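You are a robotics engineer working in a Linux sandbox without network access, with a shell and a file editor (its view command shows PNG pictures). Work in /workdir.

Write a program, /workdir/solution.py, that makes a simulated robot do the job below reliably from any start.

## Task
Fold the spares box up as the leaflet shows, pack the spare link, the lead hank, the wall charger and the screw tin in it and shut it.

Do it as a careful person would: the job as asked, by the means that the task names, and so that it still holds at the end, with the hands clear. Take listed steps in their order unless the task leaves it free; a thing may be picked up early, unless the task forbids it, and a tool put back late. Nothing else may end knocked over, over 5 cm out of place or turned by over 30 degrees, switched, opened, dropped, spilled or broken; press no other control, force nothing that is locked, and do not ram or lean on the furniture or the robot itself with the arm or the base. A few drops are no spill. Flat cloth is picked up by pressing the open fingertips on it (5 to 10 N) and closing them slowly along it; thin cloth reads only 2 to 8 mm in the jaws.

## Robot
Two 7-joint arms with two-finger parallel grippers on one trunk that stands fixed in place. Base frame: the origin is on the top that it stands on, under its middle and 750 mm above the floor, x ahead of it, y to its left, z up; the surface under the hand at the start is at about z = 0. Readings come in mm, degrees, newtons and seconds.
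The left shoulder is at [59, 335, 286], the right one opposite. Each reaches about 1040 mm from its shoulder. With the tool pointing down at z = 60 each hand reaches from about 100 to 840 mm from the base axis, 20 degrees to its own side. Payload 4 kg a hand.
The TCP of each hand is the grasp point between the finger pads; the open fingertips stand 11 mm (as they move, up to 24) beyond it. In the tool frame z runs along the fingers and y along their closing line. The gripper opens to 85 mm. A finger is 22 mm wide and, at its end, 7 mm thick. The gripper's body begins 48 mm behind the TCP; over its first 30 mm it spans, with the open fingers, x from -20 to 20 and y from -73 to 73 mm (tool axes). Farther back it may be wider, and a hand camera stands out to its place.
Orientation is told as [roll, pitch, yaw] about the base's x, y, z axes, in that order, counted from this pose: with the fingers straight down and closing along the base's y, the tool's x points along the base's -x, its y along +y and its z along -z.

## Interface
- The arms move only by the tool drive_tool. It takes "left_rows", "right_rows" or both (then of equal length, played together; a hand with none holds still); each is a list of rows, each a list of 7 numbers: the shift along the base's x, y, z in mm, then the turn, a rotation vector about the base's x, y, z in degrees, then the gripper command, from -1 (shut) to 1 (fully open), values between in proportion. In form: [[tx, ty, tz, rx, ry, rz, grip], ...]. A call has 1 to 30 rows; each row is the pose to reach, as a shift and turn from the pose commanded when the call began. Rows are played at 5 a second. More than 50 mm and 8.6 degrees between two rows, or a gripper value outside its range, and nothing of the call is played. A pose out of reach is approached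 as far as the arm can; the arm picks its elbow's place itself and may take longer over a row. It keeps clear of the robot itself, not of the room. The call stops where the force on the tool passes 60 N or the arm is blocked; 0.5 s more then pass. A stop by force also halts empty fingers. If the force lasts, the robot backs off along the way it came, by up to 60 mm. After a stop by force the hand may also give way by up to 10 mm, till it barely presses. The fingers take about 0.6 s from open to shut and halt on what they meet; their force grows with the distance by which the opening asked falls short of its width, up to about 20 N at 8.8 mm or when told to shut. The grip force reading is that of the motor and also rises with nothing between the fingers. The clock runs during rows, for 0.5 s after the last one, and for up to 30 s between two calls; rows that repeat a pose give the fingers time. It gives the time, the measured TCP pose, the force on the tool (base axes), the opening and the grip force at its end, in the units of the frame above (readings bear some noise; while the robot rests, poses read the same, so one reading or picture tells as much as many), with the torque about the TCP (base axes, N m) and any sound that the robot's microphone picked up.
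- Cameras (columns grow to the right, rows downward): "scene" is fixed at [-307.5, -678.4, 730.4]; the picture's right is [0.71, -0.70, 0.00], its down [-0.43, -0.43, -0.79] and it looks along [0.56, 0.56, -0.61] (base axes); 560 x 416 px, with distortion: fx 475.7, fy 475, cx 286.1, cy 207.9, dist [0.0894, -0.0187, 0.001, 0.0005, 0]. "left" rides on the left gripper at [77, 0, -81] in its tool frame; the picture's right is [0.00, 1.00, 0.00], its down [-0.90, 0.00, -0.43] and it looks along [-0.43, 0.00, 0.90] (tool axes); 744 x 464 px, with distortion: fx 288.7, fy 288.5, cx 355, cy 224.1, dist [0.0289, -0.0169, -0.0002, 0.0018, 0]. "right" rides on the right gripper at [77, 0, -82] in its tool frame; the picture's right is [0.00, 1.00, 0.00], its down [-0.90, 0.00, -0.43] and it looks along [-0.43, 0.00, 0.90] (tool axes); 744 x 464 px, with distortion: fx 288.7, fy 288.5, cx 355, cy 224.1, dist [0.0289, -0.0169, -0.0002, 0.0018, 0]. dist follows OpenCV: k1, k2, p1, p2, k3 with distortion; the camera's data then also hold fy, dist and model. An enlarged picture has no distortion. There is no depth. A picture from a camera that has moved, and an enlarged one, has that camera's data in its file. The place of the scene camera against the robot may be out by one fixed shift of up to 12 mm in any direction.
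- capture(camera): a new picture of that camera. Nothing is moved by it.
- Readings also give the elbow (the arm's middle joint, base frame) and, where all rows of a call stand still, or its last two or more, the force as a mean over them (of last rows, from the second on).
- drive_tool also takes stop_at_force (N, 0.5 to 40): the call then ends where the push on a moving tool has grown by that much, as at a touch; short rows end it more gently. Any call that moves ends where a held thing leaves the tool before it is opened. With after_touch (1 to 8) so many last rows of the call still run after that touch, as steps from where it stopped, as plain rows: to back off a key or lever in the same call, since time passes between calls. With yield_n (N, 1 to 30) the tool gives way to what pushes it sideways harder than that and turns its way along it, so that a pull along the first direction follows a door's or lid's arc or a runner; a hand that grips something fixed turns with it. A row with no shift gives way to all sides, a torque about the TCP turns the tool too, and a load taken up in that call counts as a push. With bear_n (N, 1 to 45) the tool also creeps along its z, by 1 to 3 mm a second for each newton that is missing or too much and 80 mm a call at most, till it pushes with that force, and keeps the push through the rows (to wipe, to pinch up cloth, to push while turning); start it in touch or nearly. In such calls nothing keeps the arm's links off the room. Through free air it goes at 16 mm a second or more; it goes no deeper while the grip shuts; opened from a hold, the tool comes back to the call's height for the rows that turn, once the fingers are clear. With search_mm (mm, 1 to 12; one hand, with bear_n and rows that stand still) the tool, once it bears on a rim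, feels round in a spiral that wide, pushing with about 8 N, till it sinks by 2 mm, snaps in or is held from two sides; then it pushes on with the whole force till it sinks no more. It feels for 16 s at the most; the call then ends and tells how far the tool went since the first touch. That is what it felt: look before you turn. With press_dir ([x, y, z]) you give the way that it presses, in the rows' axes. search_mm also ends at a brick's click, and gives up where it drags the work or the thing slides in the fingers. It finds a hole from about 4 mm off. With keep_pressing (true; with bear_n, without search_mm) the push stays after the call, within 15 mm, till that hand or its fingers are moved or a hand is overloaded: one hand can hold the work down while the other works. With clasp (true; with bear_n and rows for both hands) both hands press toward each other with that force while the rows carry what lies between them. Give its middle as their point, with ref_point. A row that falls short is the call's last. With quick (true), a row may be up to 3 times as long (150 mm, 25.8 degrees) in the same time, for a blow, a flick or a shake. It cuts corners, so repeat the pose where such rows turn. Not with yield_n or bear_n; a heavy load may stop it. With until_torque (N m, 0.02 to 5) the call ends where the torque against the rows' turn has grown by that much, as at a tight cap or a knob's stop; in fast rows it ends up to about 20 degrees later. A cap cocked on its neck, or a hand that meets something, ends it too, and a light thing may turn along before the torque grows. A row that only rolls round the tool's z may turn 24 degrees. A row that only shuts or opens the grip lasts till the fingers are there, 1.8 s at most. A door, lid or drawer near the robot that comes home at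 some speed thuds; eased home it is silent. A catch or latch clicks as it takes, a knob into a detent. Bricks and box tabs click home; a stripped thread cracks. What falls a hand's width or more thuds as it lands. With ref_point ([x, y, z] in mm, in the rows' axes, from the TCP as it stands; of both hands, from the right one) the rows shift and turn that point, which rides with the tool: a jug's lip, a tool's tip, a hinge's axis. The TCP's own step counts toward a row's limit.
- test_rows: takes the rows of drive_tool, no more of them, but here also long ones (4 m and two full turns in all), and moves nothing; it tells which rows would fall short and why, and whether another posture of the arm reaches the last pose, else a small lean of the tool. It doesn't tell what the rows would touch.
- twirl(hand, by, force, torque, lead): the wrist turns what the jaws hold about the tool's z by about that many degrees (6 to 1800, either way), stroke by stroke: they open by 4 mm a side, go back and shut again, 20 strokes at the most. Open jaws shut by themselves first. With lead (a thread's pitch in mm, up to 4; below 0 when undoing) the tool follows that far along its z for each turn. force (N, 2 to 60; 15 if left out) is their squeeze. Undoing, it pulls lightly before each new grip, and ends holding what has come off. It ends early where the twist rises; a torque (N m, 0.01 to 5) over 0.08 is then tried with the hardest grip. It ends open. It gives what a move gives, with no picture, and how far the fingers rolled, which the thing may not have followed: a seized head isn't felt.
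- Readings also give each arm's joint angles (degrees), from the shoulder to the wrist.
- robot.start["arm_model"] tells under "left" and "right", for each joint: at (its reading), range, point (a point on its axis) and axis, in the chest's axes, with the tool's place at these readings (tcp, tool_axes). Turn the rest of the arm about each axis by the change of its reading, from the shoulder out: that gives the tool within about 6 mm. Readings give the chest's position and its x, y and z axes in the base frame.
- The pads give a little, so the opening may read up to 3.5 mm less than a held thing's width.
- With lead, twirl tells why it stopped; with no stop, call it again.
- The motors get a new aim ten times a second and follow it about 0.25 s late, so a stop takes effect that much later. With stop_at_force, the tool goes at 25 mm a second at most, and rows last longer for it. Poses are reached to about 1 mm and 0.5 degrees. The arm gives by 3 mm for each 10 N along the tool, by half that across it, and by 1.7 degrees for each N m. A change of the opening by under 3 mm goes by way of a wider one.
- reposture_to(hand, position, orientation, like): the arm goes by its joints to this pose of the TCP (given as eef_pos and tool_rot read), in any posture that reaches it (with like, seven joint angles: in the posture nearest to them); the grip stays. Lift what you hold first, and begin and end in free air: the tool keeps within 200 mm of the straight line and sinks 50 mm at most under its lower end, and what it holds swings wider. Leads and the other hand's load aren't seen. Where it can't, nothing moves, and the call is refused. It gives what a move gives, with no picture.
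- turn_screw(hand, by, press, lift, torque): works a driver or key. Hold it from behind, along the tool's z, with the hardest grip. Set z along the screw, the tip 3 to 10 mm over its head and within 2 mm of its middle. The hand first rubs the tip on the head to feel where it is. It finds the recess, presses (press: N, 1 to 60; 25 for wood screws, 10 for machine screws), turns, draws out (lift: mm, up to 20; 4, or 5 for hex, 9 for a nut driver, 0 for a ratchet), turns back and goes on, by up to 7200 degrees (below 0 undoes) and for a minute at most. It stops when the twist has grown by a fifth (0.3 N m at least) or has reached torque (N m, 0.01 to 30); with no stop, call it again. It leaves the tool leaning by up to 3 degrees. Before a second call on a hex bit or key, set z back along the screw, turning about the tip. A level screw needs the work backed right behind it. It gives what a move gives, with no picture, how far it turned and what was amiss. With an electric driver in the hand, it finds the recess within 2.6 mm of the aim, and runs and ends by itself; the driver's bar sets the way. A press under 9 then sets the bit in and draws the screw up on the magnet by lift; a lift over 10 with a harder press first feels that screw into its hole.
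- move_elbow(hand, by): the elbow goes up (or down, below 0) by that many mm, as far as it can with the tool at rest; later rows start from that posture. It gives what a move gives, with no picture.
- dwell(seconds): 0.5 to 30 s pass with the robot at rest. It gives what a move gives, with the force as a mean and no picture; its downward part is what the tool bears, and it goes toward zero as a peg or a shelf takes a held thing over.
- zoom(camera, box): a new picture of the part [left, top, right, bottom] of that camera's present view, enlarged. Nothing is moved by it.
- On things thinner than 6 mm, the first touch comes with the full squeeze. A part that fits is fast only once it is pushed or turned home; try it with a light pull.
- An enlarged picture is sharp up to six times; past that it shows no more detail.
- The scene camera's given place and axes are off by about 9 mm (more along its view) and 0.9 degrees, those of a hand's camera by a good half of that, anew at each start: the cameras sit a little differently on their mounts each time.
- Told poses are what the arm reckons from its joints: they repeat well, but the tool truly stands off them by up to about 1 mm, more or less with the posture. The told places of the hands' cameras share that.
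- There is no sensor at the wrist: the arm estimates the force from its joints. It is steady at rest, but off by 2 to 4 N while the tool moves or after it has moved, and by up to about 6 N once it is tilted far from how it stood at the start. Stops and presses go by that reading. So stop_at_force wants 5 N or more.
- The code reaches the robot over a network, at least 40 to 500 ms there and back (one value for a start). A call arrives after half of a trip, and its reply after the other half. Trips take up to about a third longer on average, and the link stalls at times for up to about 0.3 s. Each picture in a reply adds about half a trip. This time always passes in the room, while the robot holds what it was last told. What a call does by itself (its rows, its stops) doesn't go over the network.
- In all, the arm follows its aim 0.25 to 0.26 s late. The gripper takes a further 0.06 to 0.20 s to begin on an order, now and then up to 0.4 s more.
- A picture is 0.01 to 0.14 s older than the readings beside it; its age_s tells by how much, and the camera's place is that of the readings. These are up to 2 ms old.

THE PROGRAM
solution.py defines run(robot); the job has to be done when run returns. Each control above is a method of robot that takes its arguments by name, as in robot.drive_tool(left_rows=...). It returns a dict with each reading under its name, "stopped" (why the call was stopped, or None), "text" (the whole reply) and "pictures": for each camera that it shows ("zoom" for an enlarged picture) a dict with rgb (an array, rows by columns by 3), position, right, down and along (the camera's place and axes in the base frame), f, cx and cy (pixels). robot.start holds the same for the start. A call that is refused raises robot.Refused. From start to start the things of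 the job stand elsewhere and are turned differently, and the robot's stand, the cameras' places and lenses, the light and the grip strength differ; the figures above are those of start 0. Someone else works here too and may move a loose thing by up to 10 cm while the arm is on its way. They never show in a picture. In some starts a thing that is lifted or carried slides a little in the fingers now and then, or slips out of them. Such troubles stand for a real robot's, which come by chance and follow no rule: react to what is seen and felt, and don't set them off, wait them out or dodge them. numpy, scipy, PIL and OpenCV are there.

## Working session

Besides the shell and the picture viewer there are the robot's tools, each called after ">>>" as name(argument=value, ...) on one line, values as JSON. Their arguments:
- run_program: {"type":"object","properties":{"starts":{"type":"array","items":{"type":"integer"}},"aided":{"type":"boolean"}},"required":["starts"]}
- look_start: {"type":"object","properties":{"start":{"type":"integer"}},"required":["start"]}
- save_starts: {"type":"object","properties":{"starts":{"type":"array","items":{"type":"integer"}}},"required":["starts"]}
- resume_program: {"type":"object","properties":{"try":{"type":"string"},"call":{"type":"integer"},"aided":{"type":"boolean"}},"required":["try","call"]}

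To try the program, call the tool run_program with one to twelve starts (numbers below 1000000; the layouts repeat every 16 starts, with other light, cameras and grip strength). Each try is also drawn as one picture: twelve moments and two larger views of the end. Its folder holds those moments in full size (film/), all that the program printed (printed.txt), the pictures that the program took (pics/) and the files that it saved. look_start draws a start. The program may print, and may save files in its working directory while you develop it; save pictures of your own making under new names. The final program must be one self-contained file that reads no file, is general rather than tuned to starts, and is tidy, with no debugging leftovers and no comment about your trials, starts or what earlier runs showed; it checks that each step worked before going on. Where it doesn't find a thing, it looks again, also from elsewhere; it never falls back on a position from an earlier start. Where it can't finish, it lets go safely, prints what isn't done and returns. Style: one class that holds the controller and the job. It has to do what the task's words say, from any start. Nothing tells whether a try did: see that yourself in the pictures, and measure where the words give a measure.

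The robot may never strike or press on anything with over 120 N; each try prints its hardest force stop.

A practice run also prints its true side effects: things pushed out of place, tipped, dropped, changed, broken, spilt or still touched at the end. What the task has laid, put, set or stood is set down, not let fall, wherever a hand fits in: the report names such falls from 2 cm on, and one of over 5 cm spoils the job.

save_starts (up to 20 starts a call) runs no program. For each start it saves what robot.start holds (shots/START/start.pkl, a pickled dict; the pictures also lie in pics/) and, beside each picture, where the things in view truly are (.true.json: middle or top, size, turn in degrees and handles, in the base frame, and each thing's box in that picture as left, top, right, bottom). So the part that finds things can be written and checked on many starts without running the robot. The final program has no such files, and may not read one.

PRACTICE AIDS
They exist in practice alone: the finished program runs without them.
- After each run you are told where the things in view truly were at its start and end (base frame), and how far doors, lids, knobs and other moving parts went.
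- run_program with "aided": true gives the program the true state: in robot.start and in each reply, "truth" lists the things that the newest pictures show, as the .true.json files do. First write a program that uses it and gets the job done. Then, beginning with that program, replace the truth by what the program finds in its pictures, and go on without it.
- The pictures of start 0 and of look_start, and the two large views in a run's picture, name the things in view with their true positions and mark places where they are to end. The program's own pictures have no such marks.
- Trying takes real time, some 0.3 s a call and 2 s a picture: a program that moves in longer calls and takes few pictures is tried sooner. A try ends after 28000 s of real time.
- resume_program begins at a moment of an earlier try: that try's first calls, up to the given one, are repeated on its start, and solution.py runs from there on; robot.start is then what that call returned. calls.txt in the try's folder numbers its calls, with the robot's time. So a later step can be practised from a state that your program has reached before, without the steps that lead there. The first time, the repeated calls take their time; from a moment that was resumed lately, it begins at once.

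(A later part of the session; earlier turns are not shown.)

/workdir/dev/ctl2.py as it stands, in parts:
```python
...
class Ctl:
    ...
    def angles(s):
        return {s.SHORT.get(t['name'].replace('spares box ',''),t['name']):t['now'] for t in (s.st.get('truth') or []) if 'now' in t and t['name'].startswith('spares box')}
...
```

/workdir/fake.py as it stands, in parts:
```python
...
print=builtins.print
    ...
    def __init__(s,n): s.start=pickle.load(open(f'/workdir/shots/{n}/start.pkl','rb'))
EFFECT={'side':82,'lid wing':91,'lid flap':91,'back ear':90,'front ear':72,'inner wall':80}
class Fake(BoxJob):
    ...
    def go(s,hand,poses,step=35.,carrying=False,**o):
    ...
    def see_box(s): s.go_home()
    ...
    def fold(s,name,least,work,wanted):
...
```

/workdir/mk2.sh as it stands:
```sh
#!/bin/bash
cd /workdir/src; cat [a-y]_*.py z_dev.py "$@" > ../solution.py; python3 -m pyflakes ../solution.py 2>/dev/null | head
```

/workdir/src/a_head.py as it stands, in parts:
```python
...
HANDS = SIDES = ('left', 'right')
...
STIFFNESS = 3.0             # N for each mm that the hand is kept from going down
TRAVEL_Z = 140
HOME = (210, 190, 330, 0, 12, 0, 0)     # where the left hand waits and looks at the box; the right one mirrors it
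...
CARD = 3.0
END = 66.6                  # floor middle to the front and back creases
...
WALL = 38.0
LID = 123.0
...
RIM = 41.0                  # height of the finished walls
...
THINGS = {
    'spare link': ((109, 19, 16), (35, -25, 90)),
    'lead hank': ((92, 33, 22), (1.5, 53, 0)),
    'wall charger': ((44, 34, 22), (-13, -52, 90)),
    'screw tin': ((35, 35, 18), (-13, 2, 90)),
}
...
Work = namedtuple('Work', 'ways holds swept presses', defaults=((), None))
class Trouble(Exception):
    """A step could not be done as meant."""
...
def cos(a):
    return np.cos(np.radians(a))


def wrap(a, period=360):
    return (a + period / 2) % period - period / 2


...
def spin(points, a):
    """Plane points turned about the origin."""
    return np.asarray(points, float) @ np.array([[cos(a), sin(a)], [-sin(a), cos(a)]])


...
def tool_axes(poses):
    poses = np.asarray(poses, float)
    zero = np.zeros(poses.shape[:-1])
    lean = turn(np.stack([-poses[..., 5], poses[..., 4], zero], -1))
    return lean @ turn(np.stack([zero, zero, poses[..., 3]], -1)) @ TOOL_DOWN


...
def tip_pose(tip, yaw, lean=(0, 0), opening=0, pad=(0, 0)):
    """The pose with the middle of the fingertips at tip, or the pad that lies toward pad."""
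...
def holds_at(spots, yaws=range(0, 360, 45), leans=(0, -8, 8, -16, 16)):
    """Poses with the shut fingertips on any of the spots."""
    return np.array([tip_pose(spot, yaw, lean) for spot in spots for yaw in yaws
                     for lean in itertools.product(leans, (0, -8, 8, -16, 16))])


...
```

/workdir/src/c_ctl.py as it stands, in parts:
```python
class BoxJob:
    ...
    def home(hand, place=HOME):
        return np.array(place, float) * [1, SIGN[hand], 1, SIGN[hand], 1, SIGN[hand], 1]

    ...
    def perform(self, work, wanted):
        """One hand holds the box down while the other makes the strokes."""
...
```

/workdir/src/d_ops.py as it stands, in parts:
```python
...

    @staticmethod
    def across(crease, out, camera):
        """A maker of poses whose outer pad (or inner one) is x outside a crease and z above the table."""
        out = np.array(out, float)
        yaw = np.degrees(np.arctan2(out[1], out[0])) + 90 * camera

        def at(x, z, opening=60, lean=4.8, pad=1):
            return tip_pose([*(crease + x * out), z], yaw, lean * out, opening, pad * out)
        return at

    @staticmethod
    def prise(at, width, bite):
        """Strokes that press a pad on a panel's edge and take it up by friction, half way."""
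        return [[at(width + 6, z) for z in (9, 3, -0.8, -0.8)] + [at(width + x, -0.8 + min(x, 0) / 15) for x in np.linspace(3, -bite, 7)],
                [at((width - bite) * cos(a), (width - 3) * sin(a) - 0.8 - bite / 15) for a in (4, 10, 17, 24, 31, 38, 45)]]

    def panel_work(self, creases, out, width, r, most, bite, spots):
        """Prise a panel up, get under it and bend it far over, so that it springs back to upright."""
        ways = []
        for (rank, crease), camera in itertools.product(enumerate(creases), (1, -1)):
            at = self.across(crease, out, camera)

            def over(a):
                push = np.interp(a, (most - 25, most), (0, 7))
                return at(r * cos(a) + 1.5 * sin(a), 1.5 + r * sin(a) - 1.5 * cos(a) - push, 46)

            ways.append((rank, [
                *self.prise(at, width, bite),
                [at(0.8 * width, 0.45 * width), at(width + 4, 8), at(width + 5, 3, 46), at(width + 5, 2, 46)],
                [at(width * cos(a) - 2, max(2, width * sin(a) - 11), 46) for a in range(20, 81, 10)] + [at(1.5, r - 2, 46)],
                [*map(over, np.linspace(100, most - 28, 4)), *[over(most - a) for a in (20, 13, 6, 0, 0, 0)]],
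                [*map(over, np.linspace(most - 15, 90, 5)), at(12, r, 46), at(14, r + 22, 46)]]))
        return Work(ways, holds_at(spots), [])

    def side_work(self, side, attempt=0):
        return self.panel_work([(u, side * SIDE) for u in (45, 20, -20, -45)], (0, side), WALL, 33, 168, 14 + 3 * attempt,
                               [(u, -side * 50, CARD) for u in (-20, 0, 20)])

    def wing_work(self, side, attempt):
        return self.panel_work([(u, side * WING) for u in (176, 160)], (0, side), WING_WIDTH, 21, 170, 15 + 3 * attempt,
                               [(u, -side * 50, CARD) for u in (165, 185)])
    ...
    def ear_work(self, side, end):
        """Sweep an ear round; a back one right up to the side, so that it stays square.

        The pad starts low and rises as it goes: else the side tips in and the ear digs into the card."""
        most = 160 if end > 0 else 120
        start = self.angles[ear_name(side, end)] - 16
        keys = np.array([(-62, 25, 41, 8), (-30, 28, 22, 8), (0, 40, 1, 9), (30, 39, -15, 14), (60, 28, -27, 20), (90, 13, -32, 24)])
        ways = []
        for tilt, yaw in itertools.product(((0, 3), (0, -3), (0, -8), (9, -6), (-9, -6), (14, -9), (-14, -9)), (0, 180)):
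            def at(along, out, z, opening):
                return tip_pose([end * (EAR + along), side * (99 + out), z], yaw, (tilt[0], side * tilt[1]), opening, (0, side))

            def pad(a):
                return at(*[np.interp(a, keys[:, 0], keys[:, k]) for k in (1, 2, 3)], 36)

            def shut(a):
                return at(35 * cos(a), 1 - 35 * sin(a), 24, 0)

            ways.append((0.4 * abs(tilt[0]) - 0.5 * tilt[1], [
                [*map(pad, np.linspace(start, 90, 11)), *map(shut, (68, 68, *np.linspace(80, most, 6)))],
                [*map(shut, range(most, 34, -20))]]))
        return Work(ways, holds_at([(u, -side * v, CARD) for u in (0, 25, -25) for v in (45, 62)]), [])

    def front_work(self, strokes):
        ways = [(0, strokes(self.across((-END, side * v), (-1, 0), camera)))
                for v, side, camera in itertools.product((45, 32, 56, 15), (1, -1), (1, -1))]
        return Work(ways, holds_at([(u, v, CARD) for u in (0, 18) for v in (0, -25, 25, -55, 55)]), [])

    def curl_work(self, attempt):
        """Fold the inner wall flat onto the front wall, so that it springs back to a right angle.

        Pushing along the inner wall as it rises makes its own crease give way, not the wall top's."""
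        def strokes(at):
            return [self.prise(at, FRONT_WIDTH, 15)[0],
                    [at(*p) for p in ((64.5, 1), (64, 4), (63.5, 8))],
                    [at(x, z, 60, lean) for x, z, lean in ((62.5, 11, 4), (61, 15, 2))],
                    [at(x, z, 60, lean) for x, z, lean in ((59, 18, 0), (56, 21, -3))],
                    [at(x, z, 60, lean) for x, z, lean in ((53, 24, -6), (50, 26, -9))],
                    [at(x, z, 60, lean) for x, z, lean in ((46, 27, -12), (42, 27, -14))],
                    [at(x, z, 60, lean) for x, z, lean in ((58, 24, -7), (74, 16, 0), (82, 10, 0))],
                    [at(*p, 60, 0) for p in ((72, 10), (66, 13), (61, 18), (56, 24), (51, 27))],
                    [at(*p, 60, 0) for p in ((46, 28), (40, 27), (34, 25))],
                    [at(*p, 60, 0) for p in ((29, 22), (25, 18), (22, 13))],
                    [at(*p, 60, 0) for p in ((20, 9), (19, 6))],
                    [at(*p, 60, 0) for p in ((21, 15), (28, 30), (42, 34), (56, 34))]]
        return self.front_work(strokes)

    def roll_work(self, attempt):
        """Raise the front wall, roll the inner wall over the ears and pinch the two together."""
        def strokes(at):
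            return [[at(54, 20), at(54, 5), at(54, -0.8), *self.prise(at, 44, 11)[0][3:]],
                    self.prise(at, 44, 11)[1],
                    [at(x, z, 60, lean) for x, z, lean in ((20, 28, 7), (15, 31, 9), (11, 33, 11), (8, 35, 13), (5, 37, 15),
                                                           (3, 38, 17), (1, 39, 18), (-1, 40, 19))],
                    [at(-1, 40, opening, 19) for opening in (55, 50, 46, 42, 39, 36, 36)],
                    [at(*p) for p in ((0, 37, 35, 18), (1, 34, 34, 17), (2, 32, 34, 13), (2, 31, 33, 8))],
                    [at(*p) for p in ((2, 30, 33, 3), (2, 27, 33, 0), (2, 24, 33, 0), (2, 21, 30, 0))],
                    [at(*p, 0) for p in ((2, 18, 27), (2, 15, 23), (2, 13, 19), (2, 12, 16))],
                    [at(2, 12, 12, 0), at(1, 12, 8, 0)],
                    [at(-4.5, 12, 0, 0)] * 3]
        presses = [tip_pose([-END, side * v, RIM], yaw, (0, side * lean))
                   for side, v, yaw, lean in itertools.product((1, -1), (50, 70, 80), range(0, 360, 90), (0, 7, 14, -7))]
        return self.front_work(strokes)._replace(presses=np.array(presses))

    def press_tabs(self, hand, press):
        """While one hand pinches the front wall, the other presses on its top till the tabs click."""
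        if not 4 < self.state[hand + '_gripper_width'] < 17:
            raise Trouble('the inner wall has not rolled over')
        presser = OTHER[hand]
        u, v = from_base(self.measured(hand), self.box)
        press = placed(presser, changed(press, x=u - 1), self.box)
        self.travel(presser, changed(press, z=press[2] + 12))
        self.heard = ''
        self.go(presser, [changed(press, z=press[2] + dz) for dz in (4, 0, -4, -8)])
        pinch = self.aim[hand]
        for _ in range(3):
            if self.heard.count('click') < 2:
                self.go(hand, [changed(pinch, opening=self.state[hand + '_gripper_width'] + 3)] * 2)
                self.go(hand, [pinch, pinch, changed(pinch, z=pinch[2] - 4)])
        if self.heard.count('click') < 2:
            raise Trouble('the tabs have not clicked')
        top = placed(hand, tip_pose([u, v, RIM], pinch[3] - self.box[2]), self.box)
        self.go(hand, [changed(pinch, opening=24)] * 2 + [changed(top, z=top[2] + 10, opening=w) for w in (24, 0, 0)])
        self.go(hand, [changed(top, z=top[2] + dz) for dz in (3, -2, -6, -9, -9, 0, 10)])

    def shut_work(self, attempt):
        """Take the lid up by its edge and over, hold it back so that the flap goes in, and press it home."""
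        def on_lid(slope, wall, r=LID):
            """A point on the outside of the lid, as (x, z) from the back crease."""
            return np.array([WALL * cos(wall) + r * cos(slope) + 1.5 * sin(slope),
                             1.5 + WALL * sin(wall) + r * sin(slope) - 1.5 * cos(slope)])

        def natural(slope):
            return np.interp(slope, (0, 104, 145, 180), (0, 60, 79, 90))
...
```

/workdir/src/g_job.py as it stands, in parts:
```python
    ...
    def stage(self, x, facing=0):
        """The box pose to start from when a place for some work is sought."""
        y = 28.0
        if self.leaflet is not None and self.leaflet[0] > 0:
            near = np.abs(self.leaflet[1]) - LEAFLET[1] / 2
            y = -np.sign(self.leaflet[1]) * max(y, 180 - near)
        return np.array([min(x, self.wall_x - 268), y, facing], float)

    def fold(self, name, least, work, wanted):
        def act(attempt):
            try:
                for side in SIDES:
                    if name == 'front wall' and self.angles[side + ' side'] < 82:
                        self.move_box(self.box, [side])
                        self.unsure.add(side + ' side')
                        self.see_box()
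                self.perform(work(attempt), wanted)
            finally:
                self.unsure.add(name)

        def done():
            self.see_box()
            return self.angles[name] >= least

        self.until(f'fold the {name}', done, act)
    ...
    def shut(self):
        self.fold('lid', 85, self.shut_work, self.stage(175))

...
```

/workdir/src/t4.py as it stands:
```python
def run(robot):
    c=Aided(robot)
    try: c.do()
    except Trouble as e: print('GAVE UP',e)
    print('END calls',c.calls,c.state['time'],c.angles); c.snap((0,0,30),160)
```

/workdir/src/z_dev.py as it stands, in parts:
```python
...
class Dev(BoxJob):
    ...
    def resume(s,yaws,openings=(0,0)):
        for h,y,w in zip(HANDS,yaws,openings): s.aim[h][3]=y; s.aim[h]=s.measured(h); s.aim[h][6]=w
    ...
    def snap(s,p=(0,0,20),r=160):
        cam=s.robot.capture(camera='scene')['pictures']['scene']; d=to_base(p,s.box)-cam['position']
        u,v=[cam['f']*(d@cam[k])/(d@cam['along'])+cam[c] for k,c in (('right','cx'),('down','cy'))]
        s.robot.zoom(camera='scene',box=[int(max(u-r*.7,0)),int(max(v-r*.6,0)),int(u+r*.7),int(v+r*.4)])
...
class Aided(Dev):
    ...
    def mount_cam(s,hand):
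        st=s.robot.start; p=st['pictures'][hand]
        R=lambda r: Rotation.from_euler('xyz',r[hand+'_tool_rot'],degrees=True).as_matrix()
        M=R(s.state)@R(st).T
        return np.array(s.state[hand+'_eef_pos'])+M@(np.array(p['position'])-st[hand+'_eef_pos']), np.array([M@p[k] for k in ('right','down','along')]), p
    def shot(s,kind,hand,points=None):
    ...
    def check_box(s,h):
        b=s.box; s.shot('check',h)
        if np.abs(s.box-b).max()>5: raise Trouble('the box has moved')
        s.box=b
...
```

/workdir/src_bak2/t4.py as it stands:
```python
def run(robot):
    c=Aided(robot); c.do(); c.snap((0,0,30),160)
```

```bash
cd /workdir && f(){ grep -v swing runs/063_start$1/log.txt | awk '/== fold the inner wall/{p=1} /== fold the front wall/{p=0} p' | grep -E "^ *[0-9]+ [lr] p|cast|seen|While" | cut -c1-150| grep -v ",1[0-9][0-9])"; }; f 10 | head -34; for s in 0 2 9; do echo; f $s | sed -n '5,15p'; done; grep -B6 -m1 "has moved" runs/063_start3/log.txt | cut -c1-200
```

```text
  cast left start [-124.    15.    30.4   90.    -4.8    0.    60. ] hold [ 24.6  58.3  26.  180.   16.    8.    0. ] press None box [ 224.6   27.8 -1
 377 r p(24,59,28) e(-0,1,9) F(-1,4,28) w0 g24   >> 
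 378 r p(24,59,28) e(-0,1,11) F(-1,4,34) w0 g24   >> 
 396 l p(-124,15,30) e(-0,-0,-1) F(-0,-0,2) w60 g0   >> 
 399 l p(-115,14,21) e(-12,-1,2) F(-18,-3,-0) w63 g9   >> 
 400 l p(-113,14,32) e(-11,-1,3) F(-18,-3,1) w63 g9   >> h1=3 h2=7 h3=7 box[ 222.7   28.6 -176.9]
 402 l p(-109,14,39) e(-11,-1,4) F(-18,-5,3) w63 g10   >> h2=13 h3=13
 403 l p(-102,14,43) e(-10,-1,5) F(-16,-5,6) w63 g10   >> h1=-0 h2=28 h3=18
 404 l p(-93,15,47) e(-9,-0,7) F(-14,-5,11) w64 g11   >> h2=40
 405 l p(-82,15,47) e(-7,-0,9) F(-13,-6,19) w64 g12   >> h2=50 h3=26
 407 l p(-118,14,29) e(0,-1,0) F(1,-1,0) w60 g0   >> h2=18 h3=8
 408 l p(-92,15,49) e(-4,0,3) F(-8,-1,3) w62 g4   >> h2=47 h3=22
 410 l p(-75,17,47) e(-5,2,3) F(-7,-0,4) w62 g4   >> h1=5 h2=65
 411 l p(-60,17,37) e(-2,2,5) F(-3,-0,9) w61 g3   >> eLF=78 eRF=78 h1=-0 h2=112
 412 l p(-57,17,29) e(-2,2,4) F(-1,-1,9) w62 g2   >> eLF=93 eRF=93 h2=139 h3=19
 414 l p(-92,15,53) e(0,0,0) F(1,-1,-0) w60 g0   >> eLF=71 eRF=68 h2=70 h3=10
  seen {'h2': 70.2, 'h3': 10.1, 'SL': 73.9, 'eLF': 71.3, 'eLB': 88.8, 'SR': 72.9, 'eRF': 68.2, 'eRB': 90.2}
  cast left start [-124.    15.    30.4   90.    -4.8    0.    60. ] hold [ 24.6  58.3  26.  180.   16.    8.    0. ] press None box [ 222.9   28.4 -1
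 454 r p(24,59,28) e(-0,1,9) F(1,3,27) w0 g24   >> 
 455 r p(24,59,28) e(-0,1,11) F(2,5,33) w0 g24   >> 
 472 l p(-124,14,30) e(-0,-1,-1) F(-0,-1,0) w60 g0   >> 
 475 l p(-103,15,19) e(0,-0,-0) F(-2,-3,-0) w60 g0   >> 
 477 l p(-102,15,30) e(0,0,0) F(-1,-1,-2) w60 g0   >> 
 478 l p(-98,15,35) e(0,-0,-0) F(-1,-1,-1) w60 g0   >> 
 479 l p(-92,14,38) e(-0,-1,-0) F(0,-1,0) w60 g0   >> 
 480 l p(-84,14,40) e(-0,-1,0) F(-1,-0,-2) w60 g0   >> 
 481 l p(-75,16,39) e(-1,1,0) F(-1,-1,-0) w60 g0   >> h2=80
 482 l p(-118,15,28) e(1,0,-1) F(1,-2,0) w60 g0   >> h2=70
 484 l p(-87,15,46) e(0,0,0) F(-0,-1,-0) w60 g0   >> 
 486 l p(-71,15,45) e(-0,0,1) F(-4,0,1) w60 g2   >> h2=90
 487 l p(-58,16,35) e(0,1,3) F(-1,-0,8) w61 g2   >> eLF=84 eRF=84 h2=126 h3=14
 488 l p(-55,16,28) e(0,1,3) F(-1,-2,8) w61 g2   >> eLF=97 eRF=96 h2=147
 490 l p(-93,15,53) e(0,0,0) F(-1,-1,-1) w60 g0   >> eLF=71 eRF=68 h2=76 h3=10
  seen {'h2': 75.6, 'h3': 10.1, 'SL': 73.9, 'eLF': 71.3, 'eLB': 88.8, 'SR': 73.1, 'eRF': 68.2, 'eRB': 90.2}

  cast left start [-124.    56.    30.4  270.    -4.8    0.    60. ] hold [ 24.6  21.7  26.  270.   16.   -8.    0. ] press None box [221.4  19.4  -0.
 328 r p(24,22,27) e(-0,0,8) F(-1,-3,19) w0 g16   >> 
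 329 r p(24,22,27) e(-0,0,13) F(-2,-6,31) w0 g10   >> 
 335 l p(-124,52,38) e(-0,-4,7) F(-1,-4,20) w63 g5   >> SL=93
 338 l p(-109,54,24) e(-6,-2,4) F(-11,-2,18) w68 g7   >> eLF=54
 341 l p(-103,55,30) e(-1,-1,0) F(-2,-4,3) w66 g0   >> SL=91 eLF=62 box[221.6  20.8  -0.9]
 342 l p(-99,55,36) e(-1,-1,0) F(-1,-2,4) w66 g0   >> SL=88 eLF=71
 344 l p(-92,55,40) e(-1,-1,1) F(-2,-2,5) w66 g1   >> eLF=80
 345 l p(-84,54,42) e(0,-2,1) F(-1,-1,3) w65 g1   >> SL=90 eLF=92
 347 l p(-75,56,39) e(0,-0,1) F(-1,-2,5) w66 g1   >> SL=92 eLF=101
 348 l p(-118,57,30) e(0,1,1) F(1,-0,5) w66 g0   >> eLF=43

 303 r p(-115,48,22) e(-12,3,2) F(-18,5,2) w62 g9   >>  box[ 200.4   13.  -179.1]
 306 r p(-112,47,32) e(-11,2,3) F(-17,4,2) w62 g9   >> SL=72 h1=3 h2=6 h3=6 box[ 196.4   14.4 -179.7]
 307 r p(-110,47,39) e(-11,2,4) F(-20,4,4) w62 g9   >> eLF=76 h2=12 h3=12
 308 r p(-102,46,44) e(-10,1,5) F(-17,6,6) w62 g10   >> eLF=84 h1=-0 h2=19 h3=23
 309 r p(-93,46,47) e(-9,1,7) F(-14,5,13) w62 g10   >> eLF=93 h3=40
 310 r p(-81,46,47) e(-6,1,9) F(-10,6,18) w63 g11   >> eLF=105 h2=9 h3=66
 313 r p(-118,45,29) e(1,-0,-0) F(0,-0,1) w60 g0   >> eLF=72 h2=4 h3=24
 314 r p(-90,44,48) e(-3,-1,2) F(-4,-0,3) w61 g3   >> eLF=75 h2=13 h3=57
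 316 r p(-74,44,47) e(-4,-1,3) F(-5,-2,4) w61 g3   >> eLF=72 h2=16 h3=79
 317 r p(-60,43,36) e(-1,-2,4) F(-2,-1,7) w60 g2   >> h2=13 h3=126
 318 r p(-57,43,28) e(-1,-2,3) F(0,-2,7) w60 g2   >> eLF=75 eRF=77 h3=150

 340 l p(-111,58,20) e(-8,2,0) F(-21,4,3) w63 g11   >> eLF=79 box[228.2  30.8   0.7]
 343 l p(-102,56,30) e(-0,-0,0) F(-1,0,0) w60 g0   >> eLF=86 box[236.4  30.6  -0.3]
 344 l p(-99,56,36) e(-1,-0,1) F(-1,1,0) w60 g0   >> eLF=94
 345 l p(-92,55,39) e(-0,-1,1) F(-1,-0,0) w60 g0   >> eLF=102
 346 l p(-84,56,40) e(-0,-0,0) F(-1,-1,1) w60 g0   >> eLF=112
 347 l p(-75,55,40) e(-0,-1,1) F(-1,-1,2) w60 g0   >> eLF=123
 349 l p(-119,56,30) e(-0,0,1) F(0,-0,1) w60 g0   >> eLF=72
 350 l p(-88,55,47) e(-1,-1,1) F(-1,0,-0) w60 g0   >> eLF=107
 352 l p(-71,56,45) e(-1,-0,1) F(-0,-0,1) w60 g0   >> eLF=124
 353 l p(-59,56,32) e(-0,-0,0) F(-0,0,2) w60 g0   >> eLF=138
 354 l p(-56,56,26) e(-0,-0,1) F(-0,0,1) w60 g0   >> 
 132 r p(35,-100,140) e(-0,0,0) F(1,0,0) w0 g36   >> 
 145 r swing True [ 187.   118.1  140.  -180. ] -> [ 210. -190.  330.   -0.   12.   -0.] dt 13.0 e [-0.1  0.6 -0.3 -0.1  0.   0.2] dq [-0.  0. -0. -0.  0.  0.  0.]
 147 l swing True [300. 300. 350.  30.] -> [210. 190. 330.   0.  12.   0.] dt 1.9 e [-0.5  0.  -0.4 -0.   0.1 -0.1] dq [-2.  0. -2. -0. -0.  0.  1.]
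  cast right start [-20.  112.1  30.4 180.    0.    4.8  60. ] hold [-23.3 -56.6  26.  225.   -8.  -16.    0. ] press None box [222.   18.2 180. ] cpu 1.9
 151 l swing True [210. 190. 330.   0.] -> [245.3  74.8 140.   45.    8.   16. ] dt 4.2 e [-0.  -0.3 -0.3 -0.1  0.  -0.3] dq [ 1.  1.  1. -1.  1.  0. -1.]
 152 l p(-23,-57,126) e(0,-0,-0) F(1,-1,1) w0 g36   >> 
While trying to fold the left side: the box has moved.
```

```bash
cd /workdir && grep -v swing runs/063_start0/log.txt | awk '/== pack the spare/{p=1} p' | grep -E "^ *[0-9]+ [lr] p|cast|seen|While|carry|==" | cut -c1-190| grep -v ",140)" | head -68
```

```text
== pack the spare link call 360
  carry spare link [ 83. 185.  21.] ('right', array([  83. ,  185. ,   28.3, -159. ,    0. ,    0. ,   19. ]), array([188.2,  -3.7,  30.3, -86.2,   0. ,   0. ,  19. ])) cpu 0.3
 949 r p(-58,171,120) e(-0,0,-0) F(1,-0,0) w35 g0   >> 
 950 r p(-58,170,120) e(-0,-0,0) F(0,-0,0) w35 g0   >> 
 952 r p(-58,171,54) e(-0,0,-0) F(-1,-2,-2) w35 g0   >> 
 954 r p(-57,170,28) e(-0,-0,-0) F(0,-1,0) w35 g0   >> 
 956 r p(-57,170,28) e(-0,-0,-0) F(-0,-1,0) w19 g20   >> 
 960 r p(35,-26,76) e(0,-1,0) F(1,-1,-1) w19 g20   >> 
 961 r p(35,-25,54) e(0,-0,-0) F(1,-1,-0) w19 g20   >> 
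 963 r p(35,-26,31) e(-0,-1,1) F(0,-1,1) w19 g20   >> 
 964 r p(35,-26,30) e(-0,-1,0) F(-0,-1,-1) w30 g0   >> 
== pack the lead hank call 381
  carry lead hank [213. 215. -23.] ('right', array([213. , 215. ,  28.9, -23. ,   0. ,   0. ,  33. ]), array([149.6,  71.9,  30.9,   3.8,   0. ,   0. ,  33. ])) cpu 0.2
 992 r p(73,192,120) e(-1,0,-0) F(1,-1,0) w49 g0   >> 
 993 r p(74,192,120) e(-0,0,0) F(1,-1,0) w49 g0   >> 
 995 r p(75,192,55) e(0,0,-0) F(0,-0,-0) w49 g0   >> 
 997 r p(75,192,29) e(0,0,-0) F(1,-0,-1) w49 g0   >> 
 999 r p(75,191,29) e(0,-0,-0) F(1,-0,-1) w22 g19   >> 
1002 r p(2,53,77) e(0,0,-0) F(-1,-1,-0) w22 g20   >> 
1003 r p(2,53,54) e(0,-0,-1) F(-0,-1,-1) w22 g20   >> 
1005 r p(1,53,32) e(-0,0,1) F(-1,-0,2) w22 g19   >> 
1007 r p(1,54,31) e(-0,0,-0) F(0,-0,0) w33 g0   >> 
== pack the wall charger call 400
  carry wall charger [  30. -215.  -66.] ('left', array([  26.8, -207.7,   29.4,  114. ,   -8.1,   18.3,   34. ]), array([141.6, -25.9,  31.4,  93.8,  -1.3,  20. ,  34. ])) cpu 0.2
1037 l p(-140,-218,120) e(0,0,-0) F(-0,2,1) w50 g0   >> 
1038 l p(-139,-218,120) e(0,-0,0) F(-1,1,1) w50 g0   >> 
1040 l p(-140,-218,56) e(-0,-0,1) F(0,0,2) w50 g0   >> 
1042 l p(-140,-218,29) e(-0,-0,-0) F(2,1,2) w50 g0   >> 
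1044 l p(-140,-218,30) e(-0,-0,0) F(1,1,3) w34 g20   >> 
1047 l p(-13,-43,78) e(-0,1,1) F(0,1,1) w34 g20   >> 
1048 l p(-13,-45,56) e(0,-1,1) F(2,2,2) w34 g20   >> 
1050 l p(-13,-44,32) e(-0,-0,1) F(0,1,6) w34 g19   >> 
1052 l p(-13,-44,32) e(-0,-0,0) F(1,-0,3) w45 g0   >> 
== pack the screw tin call 421
  carry screw tin [ 110. -235.  -73.] ('right', array([ 118.4, -226. ,   27.3, -133. ,   21.8,   23.4,   35. ]), array([137.7,  32.3,  29.3, -86.2,  -2.1,  31.9,  35. ])) cpu 1.2
1092 r p(-50,-242,120) e(-0,-0,0) F(-1,-1,-1) w51 g0   >> 
1093 r p(-50,-242,120) e(-0,-0,0) F(-0,-1,-1) w51 g0   >> 
1095 r p(-50,-243,53) e(-0,-1,-1) F(0,1,-1) w51 g0   >> 
1097 r p(-50,-243,27) e(0,-0,-0) F(-0,-1,-2) w51 g0   >> 
1099 r p(-50,-243,28) e(0,-0,0) F(-0,-1,-2) w35 g20   >> 
1102 r p(-13,14,75) e(-0,0,-0) F(1,-2,-2) w35 g19   >> 
1104 r p(-13,15,53) e(-0,0,-0) F(0,-1,-3) w35 g19   >> 
1106 r p(-13,14,30) e(0,-0,1) F(2,-1,2) w35 g20   >> 
1108 r p(-13,14,29) e(0,0,-0) F(1,-1,-2) w46 g0   >> 
== fold the lid call 440
  cast left start [211.8  40.   33.4 -90.    4.8   0.   60. ] hold [-66.6 -80.   65.1   0.    0.    0.    0. ] press None box [151.6  18.9   3.8] cpu 0.1
1132 r p(-66,-80,65) e(0,-0,7) F(1,-4,18) w0 g10   >> 
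1133 r p(-66,-80,64) e(1,-0,12) F(2,-7,33) w0 g10   >> 
1151 l p(212,40,33) e(-0,-0,-0) F(0,-0,-1) w60 g0   >> h2=88
1158 l p(62,41,160) e(0,1,0) F(1,1,0) w60 g0   >> SL=89 box[150.2  21.    4.2]
1161 l p(-38,40,125) e(-0,0,0) F(0,1,-0) w50 g0   >> 
1163 l p(-31,40,99) e(0,-0,0) F(0,0,1) w40 g0   >> 
1164 l p(-30,40,90) e(-0,0,0) F(-1,2,2) w37 g0   >> 
1166 l p(-32,41,84) e(0,1,0) F(1,0,1) w37 g0   >> 
1167 l p(-36,40,78) e(0,0,0) F(0,-1,1) w37 g0   >> 
1168 l p(-38,41,73) e(0,1,-0) F(1,0,-0) w37 g0   >> 
1170 l p(-44,40,69) e(0,-0,1) F(1,2,0) w37 g0   >> 
1172 l p(-48,40,59) e(-0,-0,-0) F(-0,2,1) w37 g0   >> 
1174 l p(-47,40,92) e(0,0,-0) F(-0,1,-0) w37 g0   >> 
  seen {'h1': 89.2, 'h2': 86.9, 'h3': 92.0, 'lid': 22.6, 'flap': 91.5, 'SL': 88.9, 'eLF': 89.5, 'eLB': 91.1, 'WL': 92.1, 'SR': 89.2, 'eRF': 89.5, 'eRB': 91.0, 'WR': 93.7}
  cast left start [202.7  40.   52.3 -90.    0.    0.   60. ] hold [-66.6 -80.   65.1   0.    0.    0.    0. ] press None box [150.9  21.6   4.1] cpu 0.1
1206 r p(-67,-80,65) e(-0,-0,7) F(1,-3,19) w0 g11   >> 
1207 r p(-66,-80,64) e(1,-0,11) F(1,-4,31) w0 g11   >> 
1225 l p(203,41,53) e(0,1,0) F(0,1,0) w60 g0   >> lid=23 box[150.8  22.6   4.1]
1228 l p(61,40,159) e(-0,0,-0) F(1,2,-1) w60 g0   >> 
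1231 l p(-38,40,124) e(0,0,-1) F(-0,2,0) w50 g0   >> 
1233 l p(-31,40,98) e(-0,0,-1) F(1,1,3) w40 g0   >> 
1234 l p(-30,40,89) e(0,0,-0) F(2,0,1) w37 g0   >> 
```

```bash
cd /workdir && sed -n '436,446p' runs/063_start0/calls.txt | cut -c1-150; python3 - <<'E'
def sub(f,a,b,n=1):
    s=open(f).read(); assert s.count(a)>=1,(f,a); open(f,'w').write(s.replace(a,b,n))
s=open('src/d_ops.py').read()
i=s.index("    def shut_work(self, attempt):")
s=s[:i]+'''    @staticmethod
    def on_lid(slope, wall, along=LID, inward=-CARD / 2):
        """A point of the lid, as its distance beyond the back crease and its height."""
        return spin((WALL, 0), wall) + spin((along, inward), slope) + (0, CARD / 2)

    def lift_work(self, attempt):
        """Pinch the flap and swing the lid up, so that the back wall's crease is the first to give way."""
        start, bent = self.angles['back wall'], self.angles['lid']
        ways = []
        for v, camera in itertools.product((30, -30, 55, -55), (1, -1)):
            at = self.across((END, v), (1, 0), camera)

            def held(wall, opening=0, above=0):
                return at(*self.on_lid(wall + bent, wall, LID + 1, 11 + above), opening, -wall - bent, 0)

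            ways.append((0, [[held(start, 30, 30), held(start, 30), held(start, 14), *[held(start)] * 3],
                             [held(wall) for wall in (*np.linspace(start, 42, 11), 36, 30, 24, 19)],
                             [held(19, 20), held(19, 30), held(19, 30, 30)]]))
        return Work(ways, holds_at([(-END + 2, v, RIM) for v in (80, -80, 55, -55)]))

    def shut_work(self, attempt):
        """Push the lid up and over, hold it back so that the flap goes in, and press it home."""
        bent = self.angles['lid']
        start = self.angles['back wall'] + bent

        def wall(slope):
            return min(slope - bent, np.interp(slope, (135, 158, 167, 178), (90, 81, 81, 90)))

        ways = []
        for v, yaw in itertools.product((55, -55, 35, -35), (0, 180)):
            def at(slope, behind=0, push=0):
                if slope < 90:
                    x, z = self.on_lid(slope, wall(slope)) - (0, np.interp(slope, (30, 90), (50, 36)))
                else:
                    x, z = self.on_lid(slope, wall(slope), np.interp(slope, (90, 135), (87, 93)))
                return tip_pose([END + x + FINGER / 2 + behind, v, max(z, 4) - push], yaw)

            ways.append((0, [[at(start, 16), *map(at, np.arange(start, 146, 5))],
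                             [*map(at, (150, 154, 158))],
                             [*map(at, (161, 163, 165))],
                             [*map(at, (167, 169, 171))],
                             [*map(at, (174, 177, 180))],
                             [at(180, 0, push) for push in (2, 5, 7, 7)],
                             [at(180, 0, push) for push in (3, 0, -3, -6, -12, -25)]]))
        swept = [(END + x, v, z, 0) for slope in range(90, 150, 8) for inward in (0, 26) for v in np.linspace(-85, 85, 18)
                 for x, z in [self.on_lid(slope, 90, LID, inward)]]
        return Work(ways, holds_at([(-END - 1.5, v, RIM) for v in (76, -76, 60, -60)], (0, 180), (0, -6)), [swept])
'''
open('src/d_ops.py','w').write(s)
sub('src/a_head.py',"TRAVEL_Z = 140","FINGER = 22                 # its width\nTRAVEL_Z = 140")
sub('src/d_ops.py',"""        \"\"\"Sweep an ear round; a back one right up to the side, so that it stays square.

        The pad starts low and rises as it goes: else the side tips in and the ear digs into the card.\"\"\"
        most = 160 if end > 0 else 120
""","""        \"\"\"Sweep an ear round, right up to the side, so that it springs back to square.

        The pad starts low and rises as it goes: else the side tips in and the ear digs into the card.\"\"\"
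        most = 160 if end > 0 else 152
""")
sub('src/d_ops.py',"def front_work(self, strokes):","def front_work(self, strokes, places):")
sub('src/d_ops.py',"itertools.product((45, 32, 56, 15), (1, -1), (1, -1))","itertools.product(places, (1, -1), (1, -1))")
sub('src/d_ops.py',"        return self.front_work(strokes)\n","        return self.front_work(strokes, (32, 22, 10))\n")
sub('src/d_ops.py',"self.front_work(strokes)._replace","self.front_work(strokes, (45, 34, 56))._replace")
sub('src/d_ops.py',"""        def strokes(at):
            return [[at(54, 20), at(54, 5), at(54, -0.8), *self.prise(at, 44, 11)[0][3:]],
                    self.prise(at, 44, 11)[1],
""","""        width = WALL + 6 * cos(self.angles['wall top'])

        def strokes(at):
            return [[at(width + 10, 20, 68), at(width + 10, 5, 68), *self.prise(at, width, 11)[0][3:]],
                    self.prise(at, width, 11)[1],
""")
sub('src/d_ops.py',"""        if not 4 < self.state[hand + '_gripper_width'] < 17:
            raise Trouble('the inner wall has not rolled over')
""","""        for _ in range(3):
            if self.state[hand + '_gripper_width'] > 13:
                self.go(hand, [self.aim[hand]] * 6)
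        if not 4 < self.state[hand + '_gripper_width'] < 22:
            raise Trouble('the inner wall has not rolled over')
""")
sub('src/g_job.py',"        y = 28.0\n","        y = 35.0\n")
sub('src/g_job.py',"""        self.fold('lid', 85, self.shut_work, self.stage(175))""","""        self.fold('back wall', 9, self.lift_work, self.stage(175))
        self.fold('lid', 85, self.shut_work, self.stage(175))""")
sub('src/g_job.py',"""            return self.angles[name] >= least
""","""            return self.angles[name] + (name == 'inner wall') * self.angles['wall top'] >= least
""")
sub('src/g_job.py',"self.angles[side + ' side'] < 82:","self.angles[side + ' side'] < 83:")
sub('src/z_dev.py',"if np.abs(s.box-b).max()>5:","if np.abs(wrap(s.box-b)).max()>5:")
sub('src/z_dev.py',"""        st=s.robot.start; p=st['pictures'][hand]
        R=lambda r: Rotation.from_euler('xyz',r[hand+'_tool_rot'],degrees=True).as_matrix()
        M=R(s.state)@R(st).T
        return np.array(s.state[hand+'_eef_pos'])+M@(np.array(p['position'])-st[hand+'_eef_pos']), np.array([M@p[k] for k in ('right','down','along')]), p""",
"""        M=tool_axes(s.aim[hand])
        return s.aim[hand][:3]+M@[77,0,-81], np.array([[0,1,0],[-.9,0,-.43],[-.43,0,.9]])@M.T, dict(f=288.7,cx=365,cy=228)""")
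open('src/t1.py','w').write('''def run(robot):
    c=Aided(robot); c.resume((0,0)); c.wall_x=490; c.packed=list(THINGS)
    for h in HANDS: c.shot('box',h)
    c.leaflet=np.array([352.,-424,-1])
    c.perform(c.lift_work(0),c.stage(175)); c.unsure={'x'}; c.see_box(); print('calls',c.calls)
    c.perform(c.shut_work(0),c.stage(175)); c.unsure={'x'}; c.see_box(); c.snap((0,0,30),100)
''')
sub('fake.py',"'inner wall':80}","'inner wall':80,'back wall':19}")
sub('fake.py',"'front ear':72","'front ear':88")
E
./mk2.sh t4.py; export OMP_NUM_THREADS=1; (python3 fake.py 2 v > /tmp/f0.txt 2>&1 &) ; python3 fake.py 0 v 2>&1 | cut -c1-220 | tail -26; sleep 3; cut -c1-220 /tmp/f0.txt | tail -8
```

```text
436 1121.9 s reposture_to
437 1122.3 s zoom
438 1123.0 s zoom
439 1123.8 s capture
440 1124.5 s capture
441 1128.4 s reposture_to
442 1128.9 s capture
443 1131.5 s drive_tool
444 1132.7 s drive_tool
445 1148.4 s reposture_to
446 1150.6 s drive_tool
    cast right [ -88.5 -119.    30.1    0.     0.     3.    36. ] [ 25.   45.   27.1 135.    0.    0.    0. ] None 1.4s
    == left back ear
    cast left [ 88.5 121.4  32.    0.    0.    3.   36. ] [-25.  -45.   27.1   0.    0.    0.    0. ] None 1.4s
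    == left front ear
    cast left [-83.3 116.9  27.3   0.   14.   -9.   36. ] [ 25.  -51.7  26.2 225.    0.  -16.    0. ] None 1.3s
    == inner wall
    cast left [-124.    32.    30.4  270.    -4.8    0.    60. ] [ 24.6  -3.3  26.  270.   16.   -8.    0. ] None 2.9s
    == front wall
    move [229.  35.   0.] -> [229.  35.   0.]
    move [229.  35.   0.] -> [229.  35.   0.]
    cast left [-88.1  45.   39.7 270.   -4.8   0.   68. ] [ 24.6  18.4  25.3 270.   16.  -16.    0. ] [-66.6 -82.9  64.9   0.    0.   -7.    0. ] 3.3s
    == left lid wing
    cast left [160.   97.7  30.4   0.    0.    4.8  60. ] [165.  -53.4  26.9 315.    0.   -8.    0. ] None 0.2s
    == right lid wing
    cast right [176.  -97.7  30.4   0.    0.   -4.8  60. ] [185.   53.4  26.9  45.    0.    8.    0. ] None 0.3s
    == lid flap
    move [236.  35.   0.] -> [160.  35.   0.]
    cast left [234.9  30.   30.4 -90.    4.8   0.   60. ] [156.7 -53.3  26.7   0.   -8.   -8.    0. ] None 1.1s
    carry spare link [ 83. 185.  21.] 1 ('right', array([  81.9,  187.8,   30.9, -159. ,   -2.5,    6.5,   19. ]), array([187. ,  10. ,  32.9, -90. ,  -7. ,   0. ,  19. ])) 0.3s
    carry lead hank [213. 215. -23.] 1 ('right', array([213. , 215. ,  28.9, -23. ,   0. ,   0. ,  33. ]), array([156.5,  88. ,  30.9,   0. ,   0. ,   0. ,  33. ])) 0.4s
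    carry wall charger [  30. -215.  -66.] 1 ('left', array([  26.8, -207.7,   29.4,  114. ,   -8.1,   18.3,   34. ]), array([142. ,  -9. ,  31.4,  90. ,   0. ,  20. ,  34. ])) 0.2s
    carry screw tin [ 130. -215.    0.] 1 ('left', array([ 130. , -215. ,   27.7,  120. ,    0. ,    0. ,   35. ]), array([142. ,  37. ,  29.7,  90. ,   0. ,   0. ,  35. ])) 1.7s
    == back wall
0 TROUBLE there is no room to work on the box calls 267 rows 897 cpu 46 [155.  35.   0.] ['drag', 'move', 'move', 'link', 'hank', 'charger', 'tin'] settles 78
       lim 0 front wall left [141.  80.  25. 270.  -5.  -0.  68.] [  83.   31.    7.  142.    8.    6. -175.]
       post 38 wall charger left [  27. -208.   29.  114.   -8.   18.    0.] [ 91.  45. -13. 106.  59.  24. -86.]
/workdir/solution.py:508: RuntimeWarning: invalid value encountered in divide
  lever = np.abs((holds[:, :2] - strokes[0][0][:2]) @ spin(push, 90)) / np.linalg.norm(push)
```

```bash
cd /workdir && sed -i 's|/ np.linalg.norm(push)|/ (np.linalg.norm(push) + 0.1)|' src/c_ctl.py && ./mk2.sh t4.py; export OMP_NUM_THREADS=1; (python3 fake.py 2 v > /tmp/f0.txt 2>&1 &) ; python3 fake.py 0 v 2>&1 | cut -c1-220 | tail -8; sleep 3; cut -c1-220 /tmp/f0.txt | tail -8
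```

```text
    carry screw tin [ 130. -215.    0.] 1 ('left', array([ 130. , -215. ,   27.7,  120. ,    0. ,    0. ,   35. ]), array([142. ,  37. ,  29.7,  90. ,   0. ,   0. ,  35. ])) 1.7s
    == back wall
    cast right [228.6 -55.   66.1 -90.   -0.   -0.   30. ] [-64.6  55.   65.1   0.    0.    0.    0. ] None 0.9s
    == lid
    cast right [246.3 -55.   28.1   0.    0.    0.    0. ] [-68.1  60.   65.1   0.    0.    0.    0. ] None 0.1s
0 ok calls 296 rows 1006 cpu 24 [155.  35.   0.] ['drag', 'move', 'move', 'link', 'hank', 'charger', 'tin'] settles 86
       lim 0 front wall left [141.  80.  25. 270.  -5.  -0.  68.] [  83.   31.    7.  142.    8.    6. -175.]
       post 38 wall charger left [  27. -208.   29.  114.   -8.   18.    0.] [ 91.  45. -13. 106.  59.  24. -86.]
    carry wall charger [200. 255.  90.] 1 ('left', array([204.8, 250.2,  33.7,  90. ,  12. , -12. ,  34. ]), array([118.8, -21.8,  35.7,  90. ,  12. , -12. ,  34. ])) 0.5s
    carry screw tin [ 88. 246.  84.] 1 ('right', array([  94.4,  241.3,   28.3, -216. ,   16.2,  -11.8,   35. ]), array([114. ,  44.9,  30.3, -90. ,  -0. ,  20. ,  35. ])) 0.5s
    == back wall
    cast right [228.6 -55.   66.1 -90.   -0.   -0.   30. ] [-64.6  55.   65.1   0.    0.    0.    0. ] None 0.8s
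    == lid
    cast right [246.3 -55.   28.1 180.    0.    0.    0. ] [-70.6  72.6  64.8   0.   -6.   -8.    0. ] None 0.1s
2 ok calls 311 rows 1088 cpu 25 [127.  35.   0.] ['drag', 'move', 'charger', 'move', 'link', 'hank', 'charger', 'tin'] settles 90
       lim 1 inner wall left [297.  45.  38. 270. -14.   0.  60.] [  70.   34.   13.  129.   25.   12. -174.]
```

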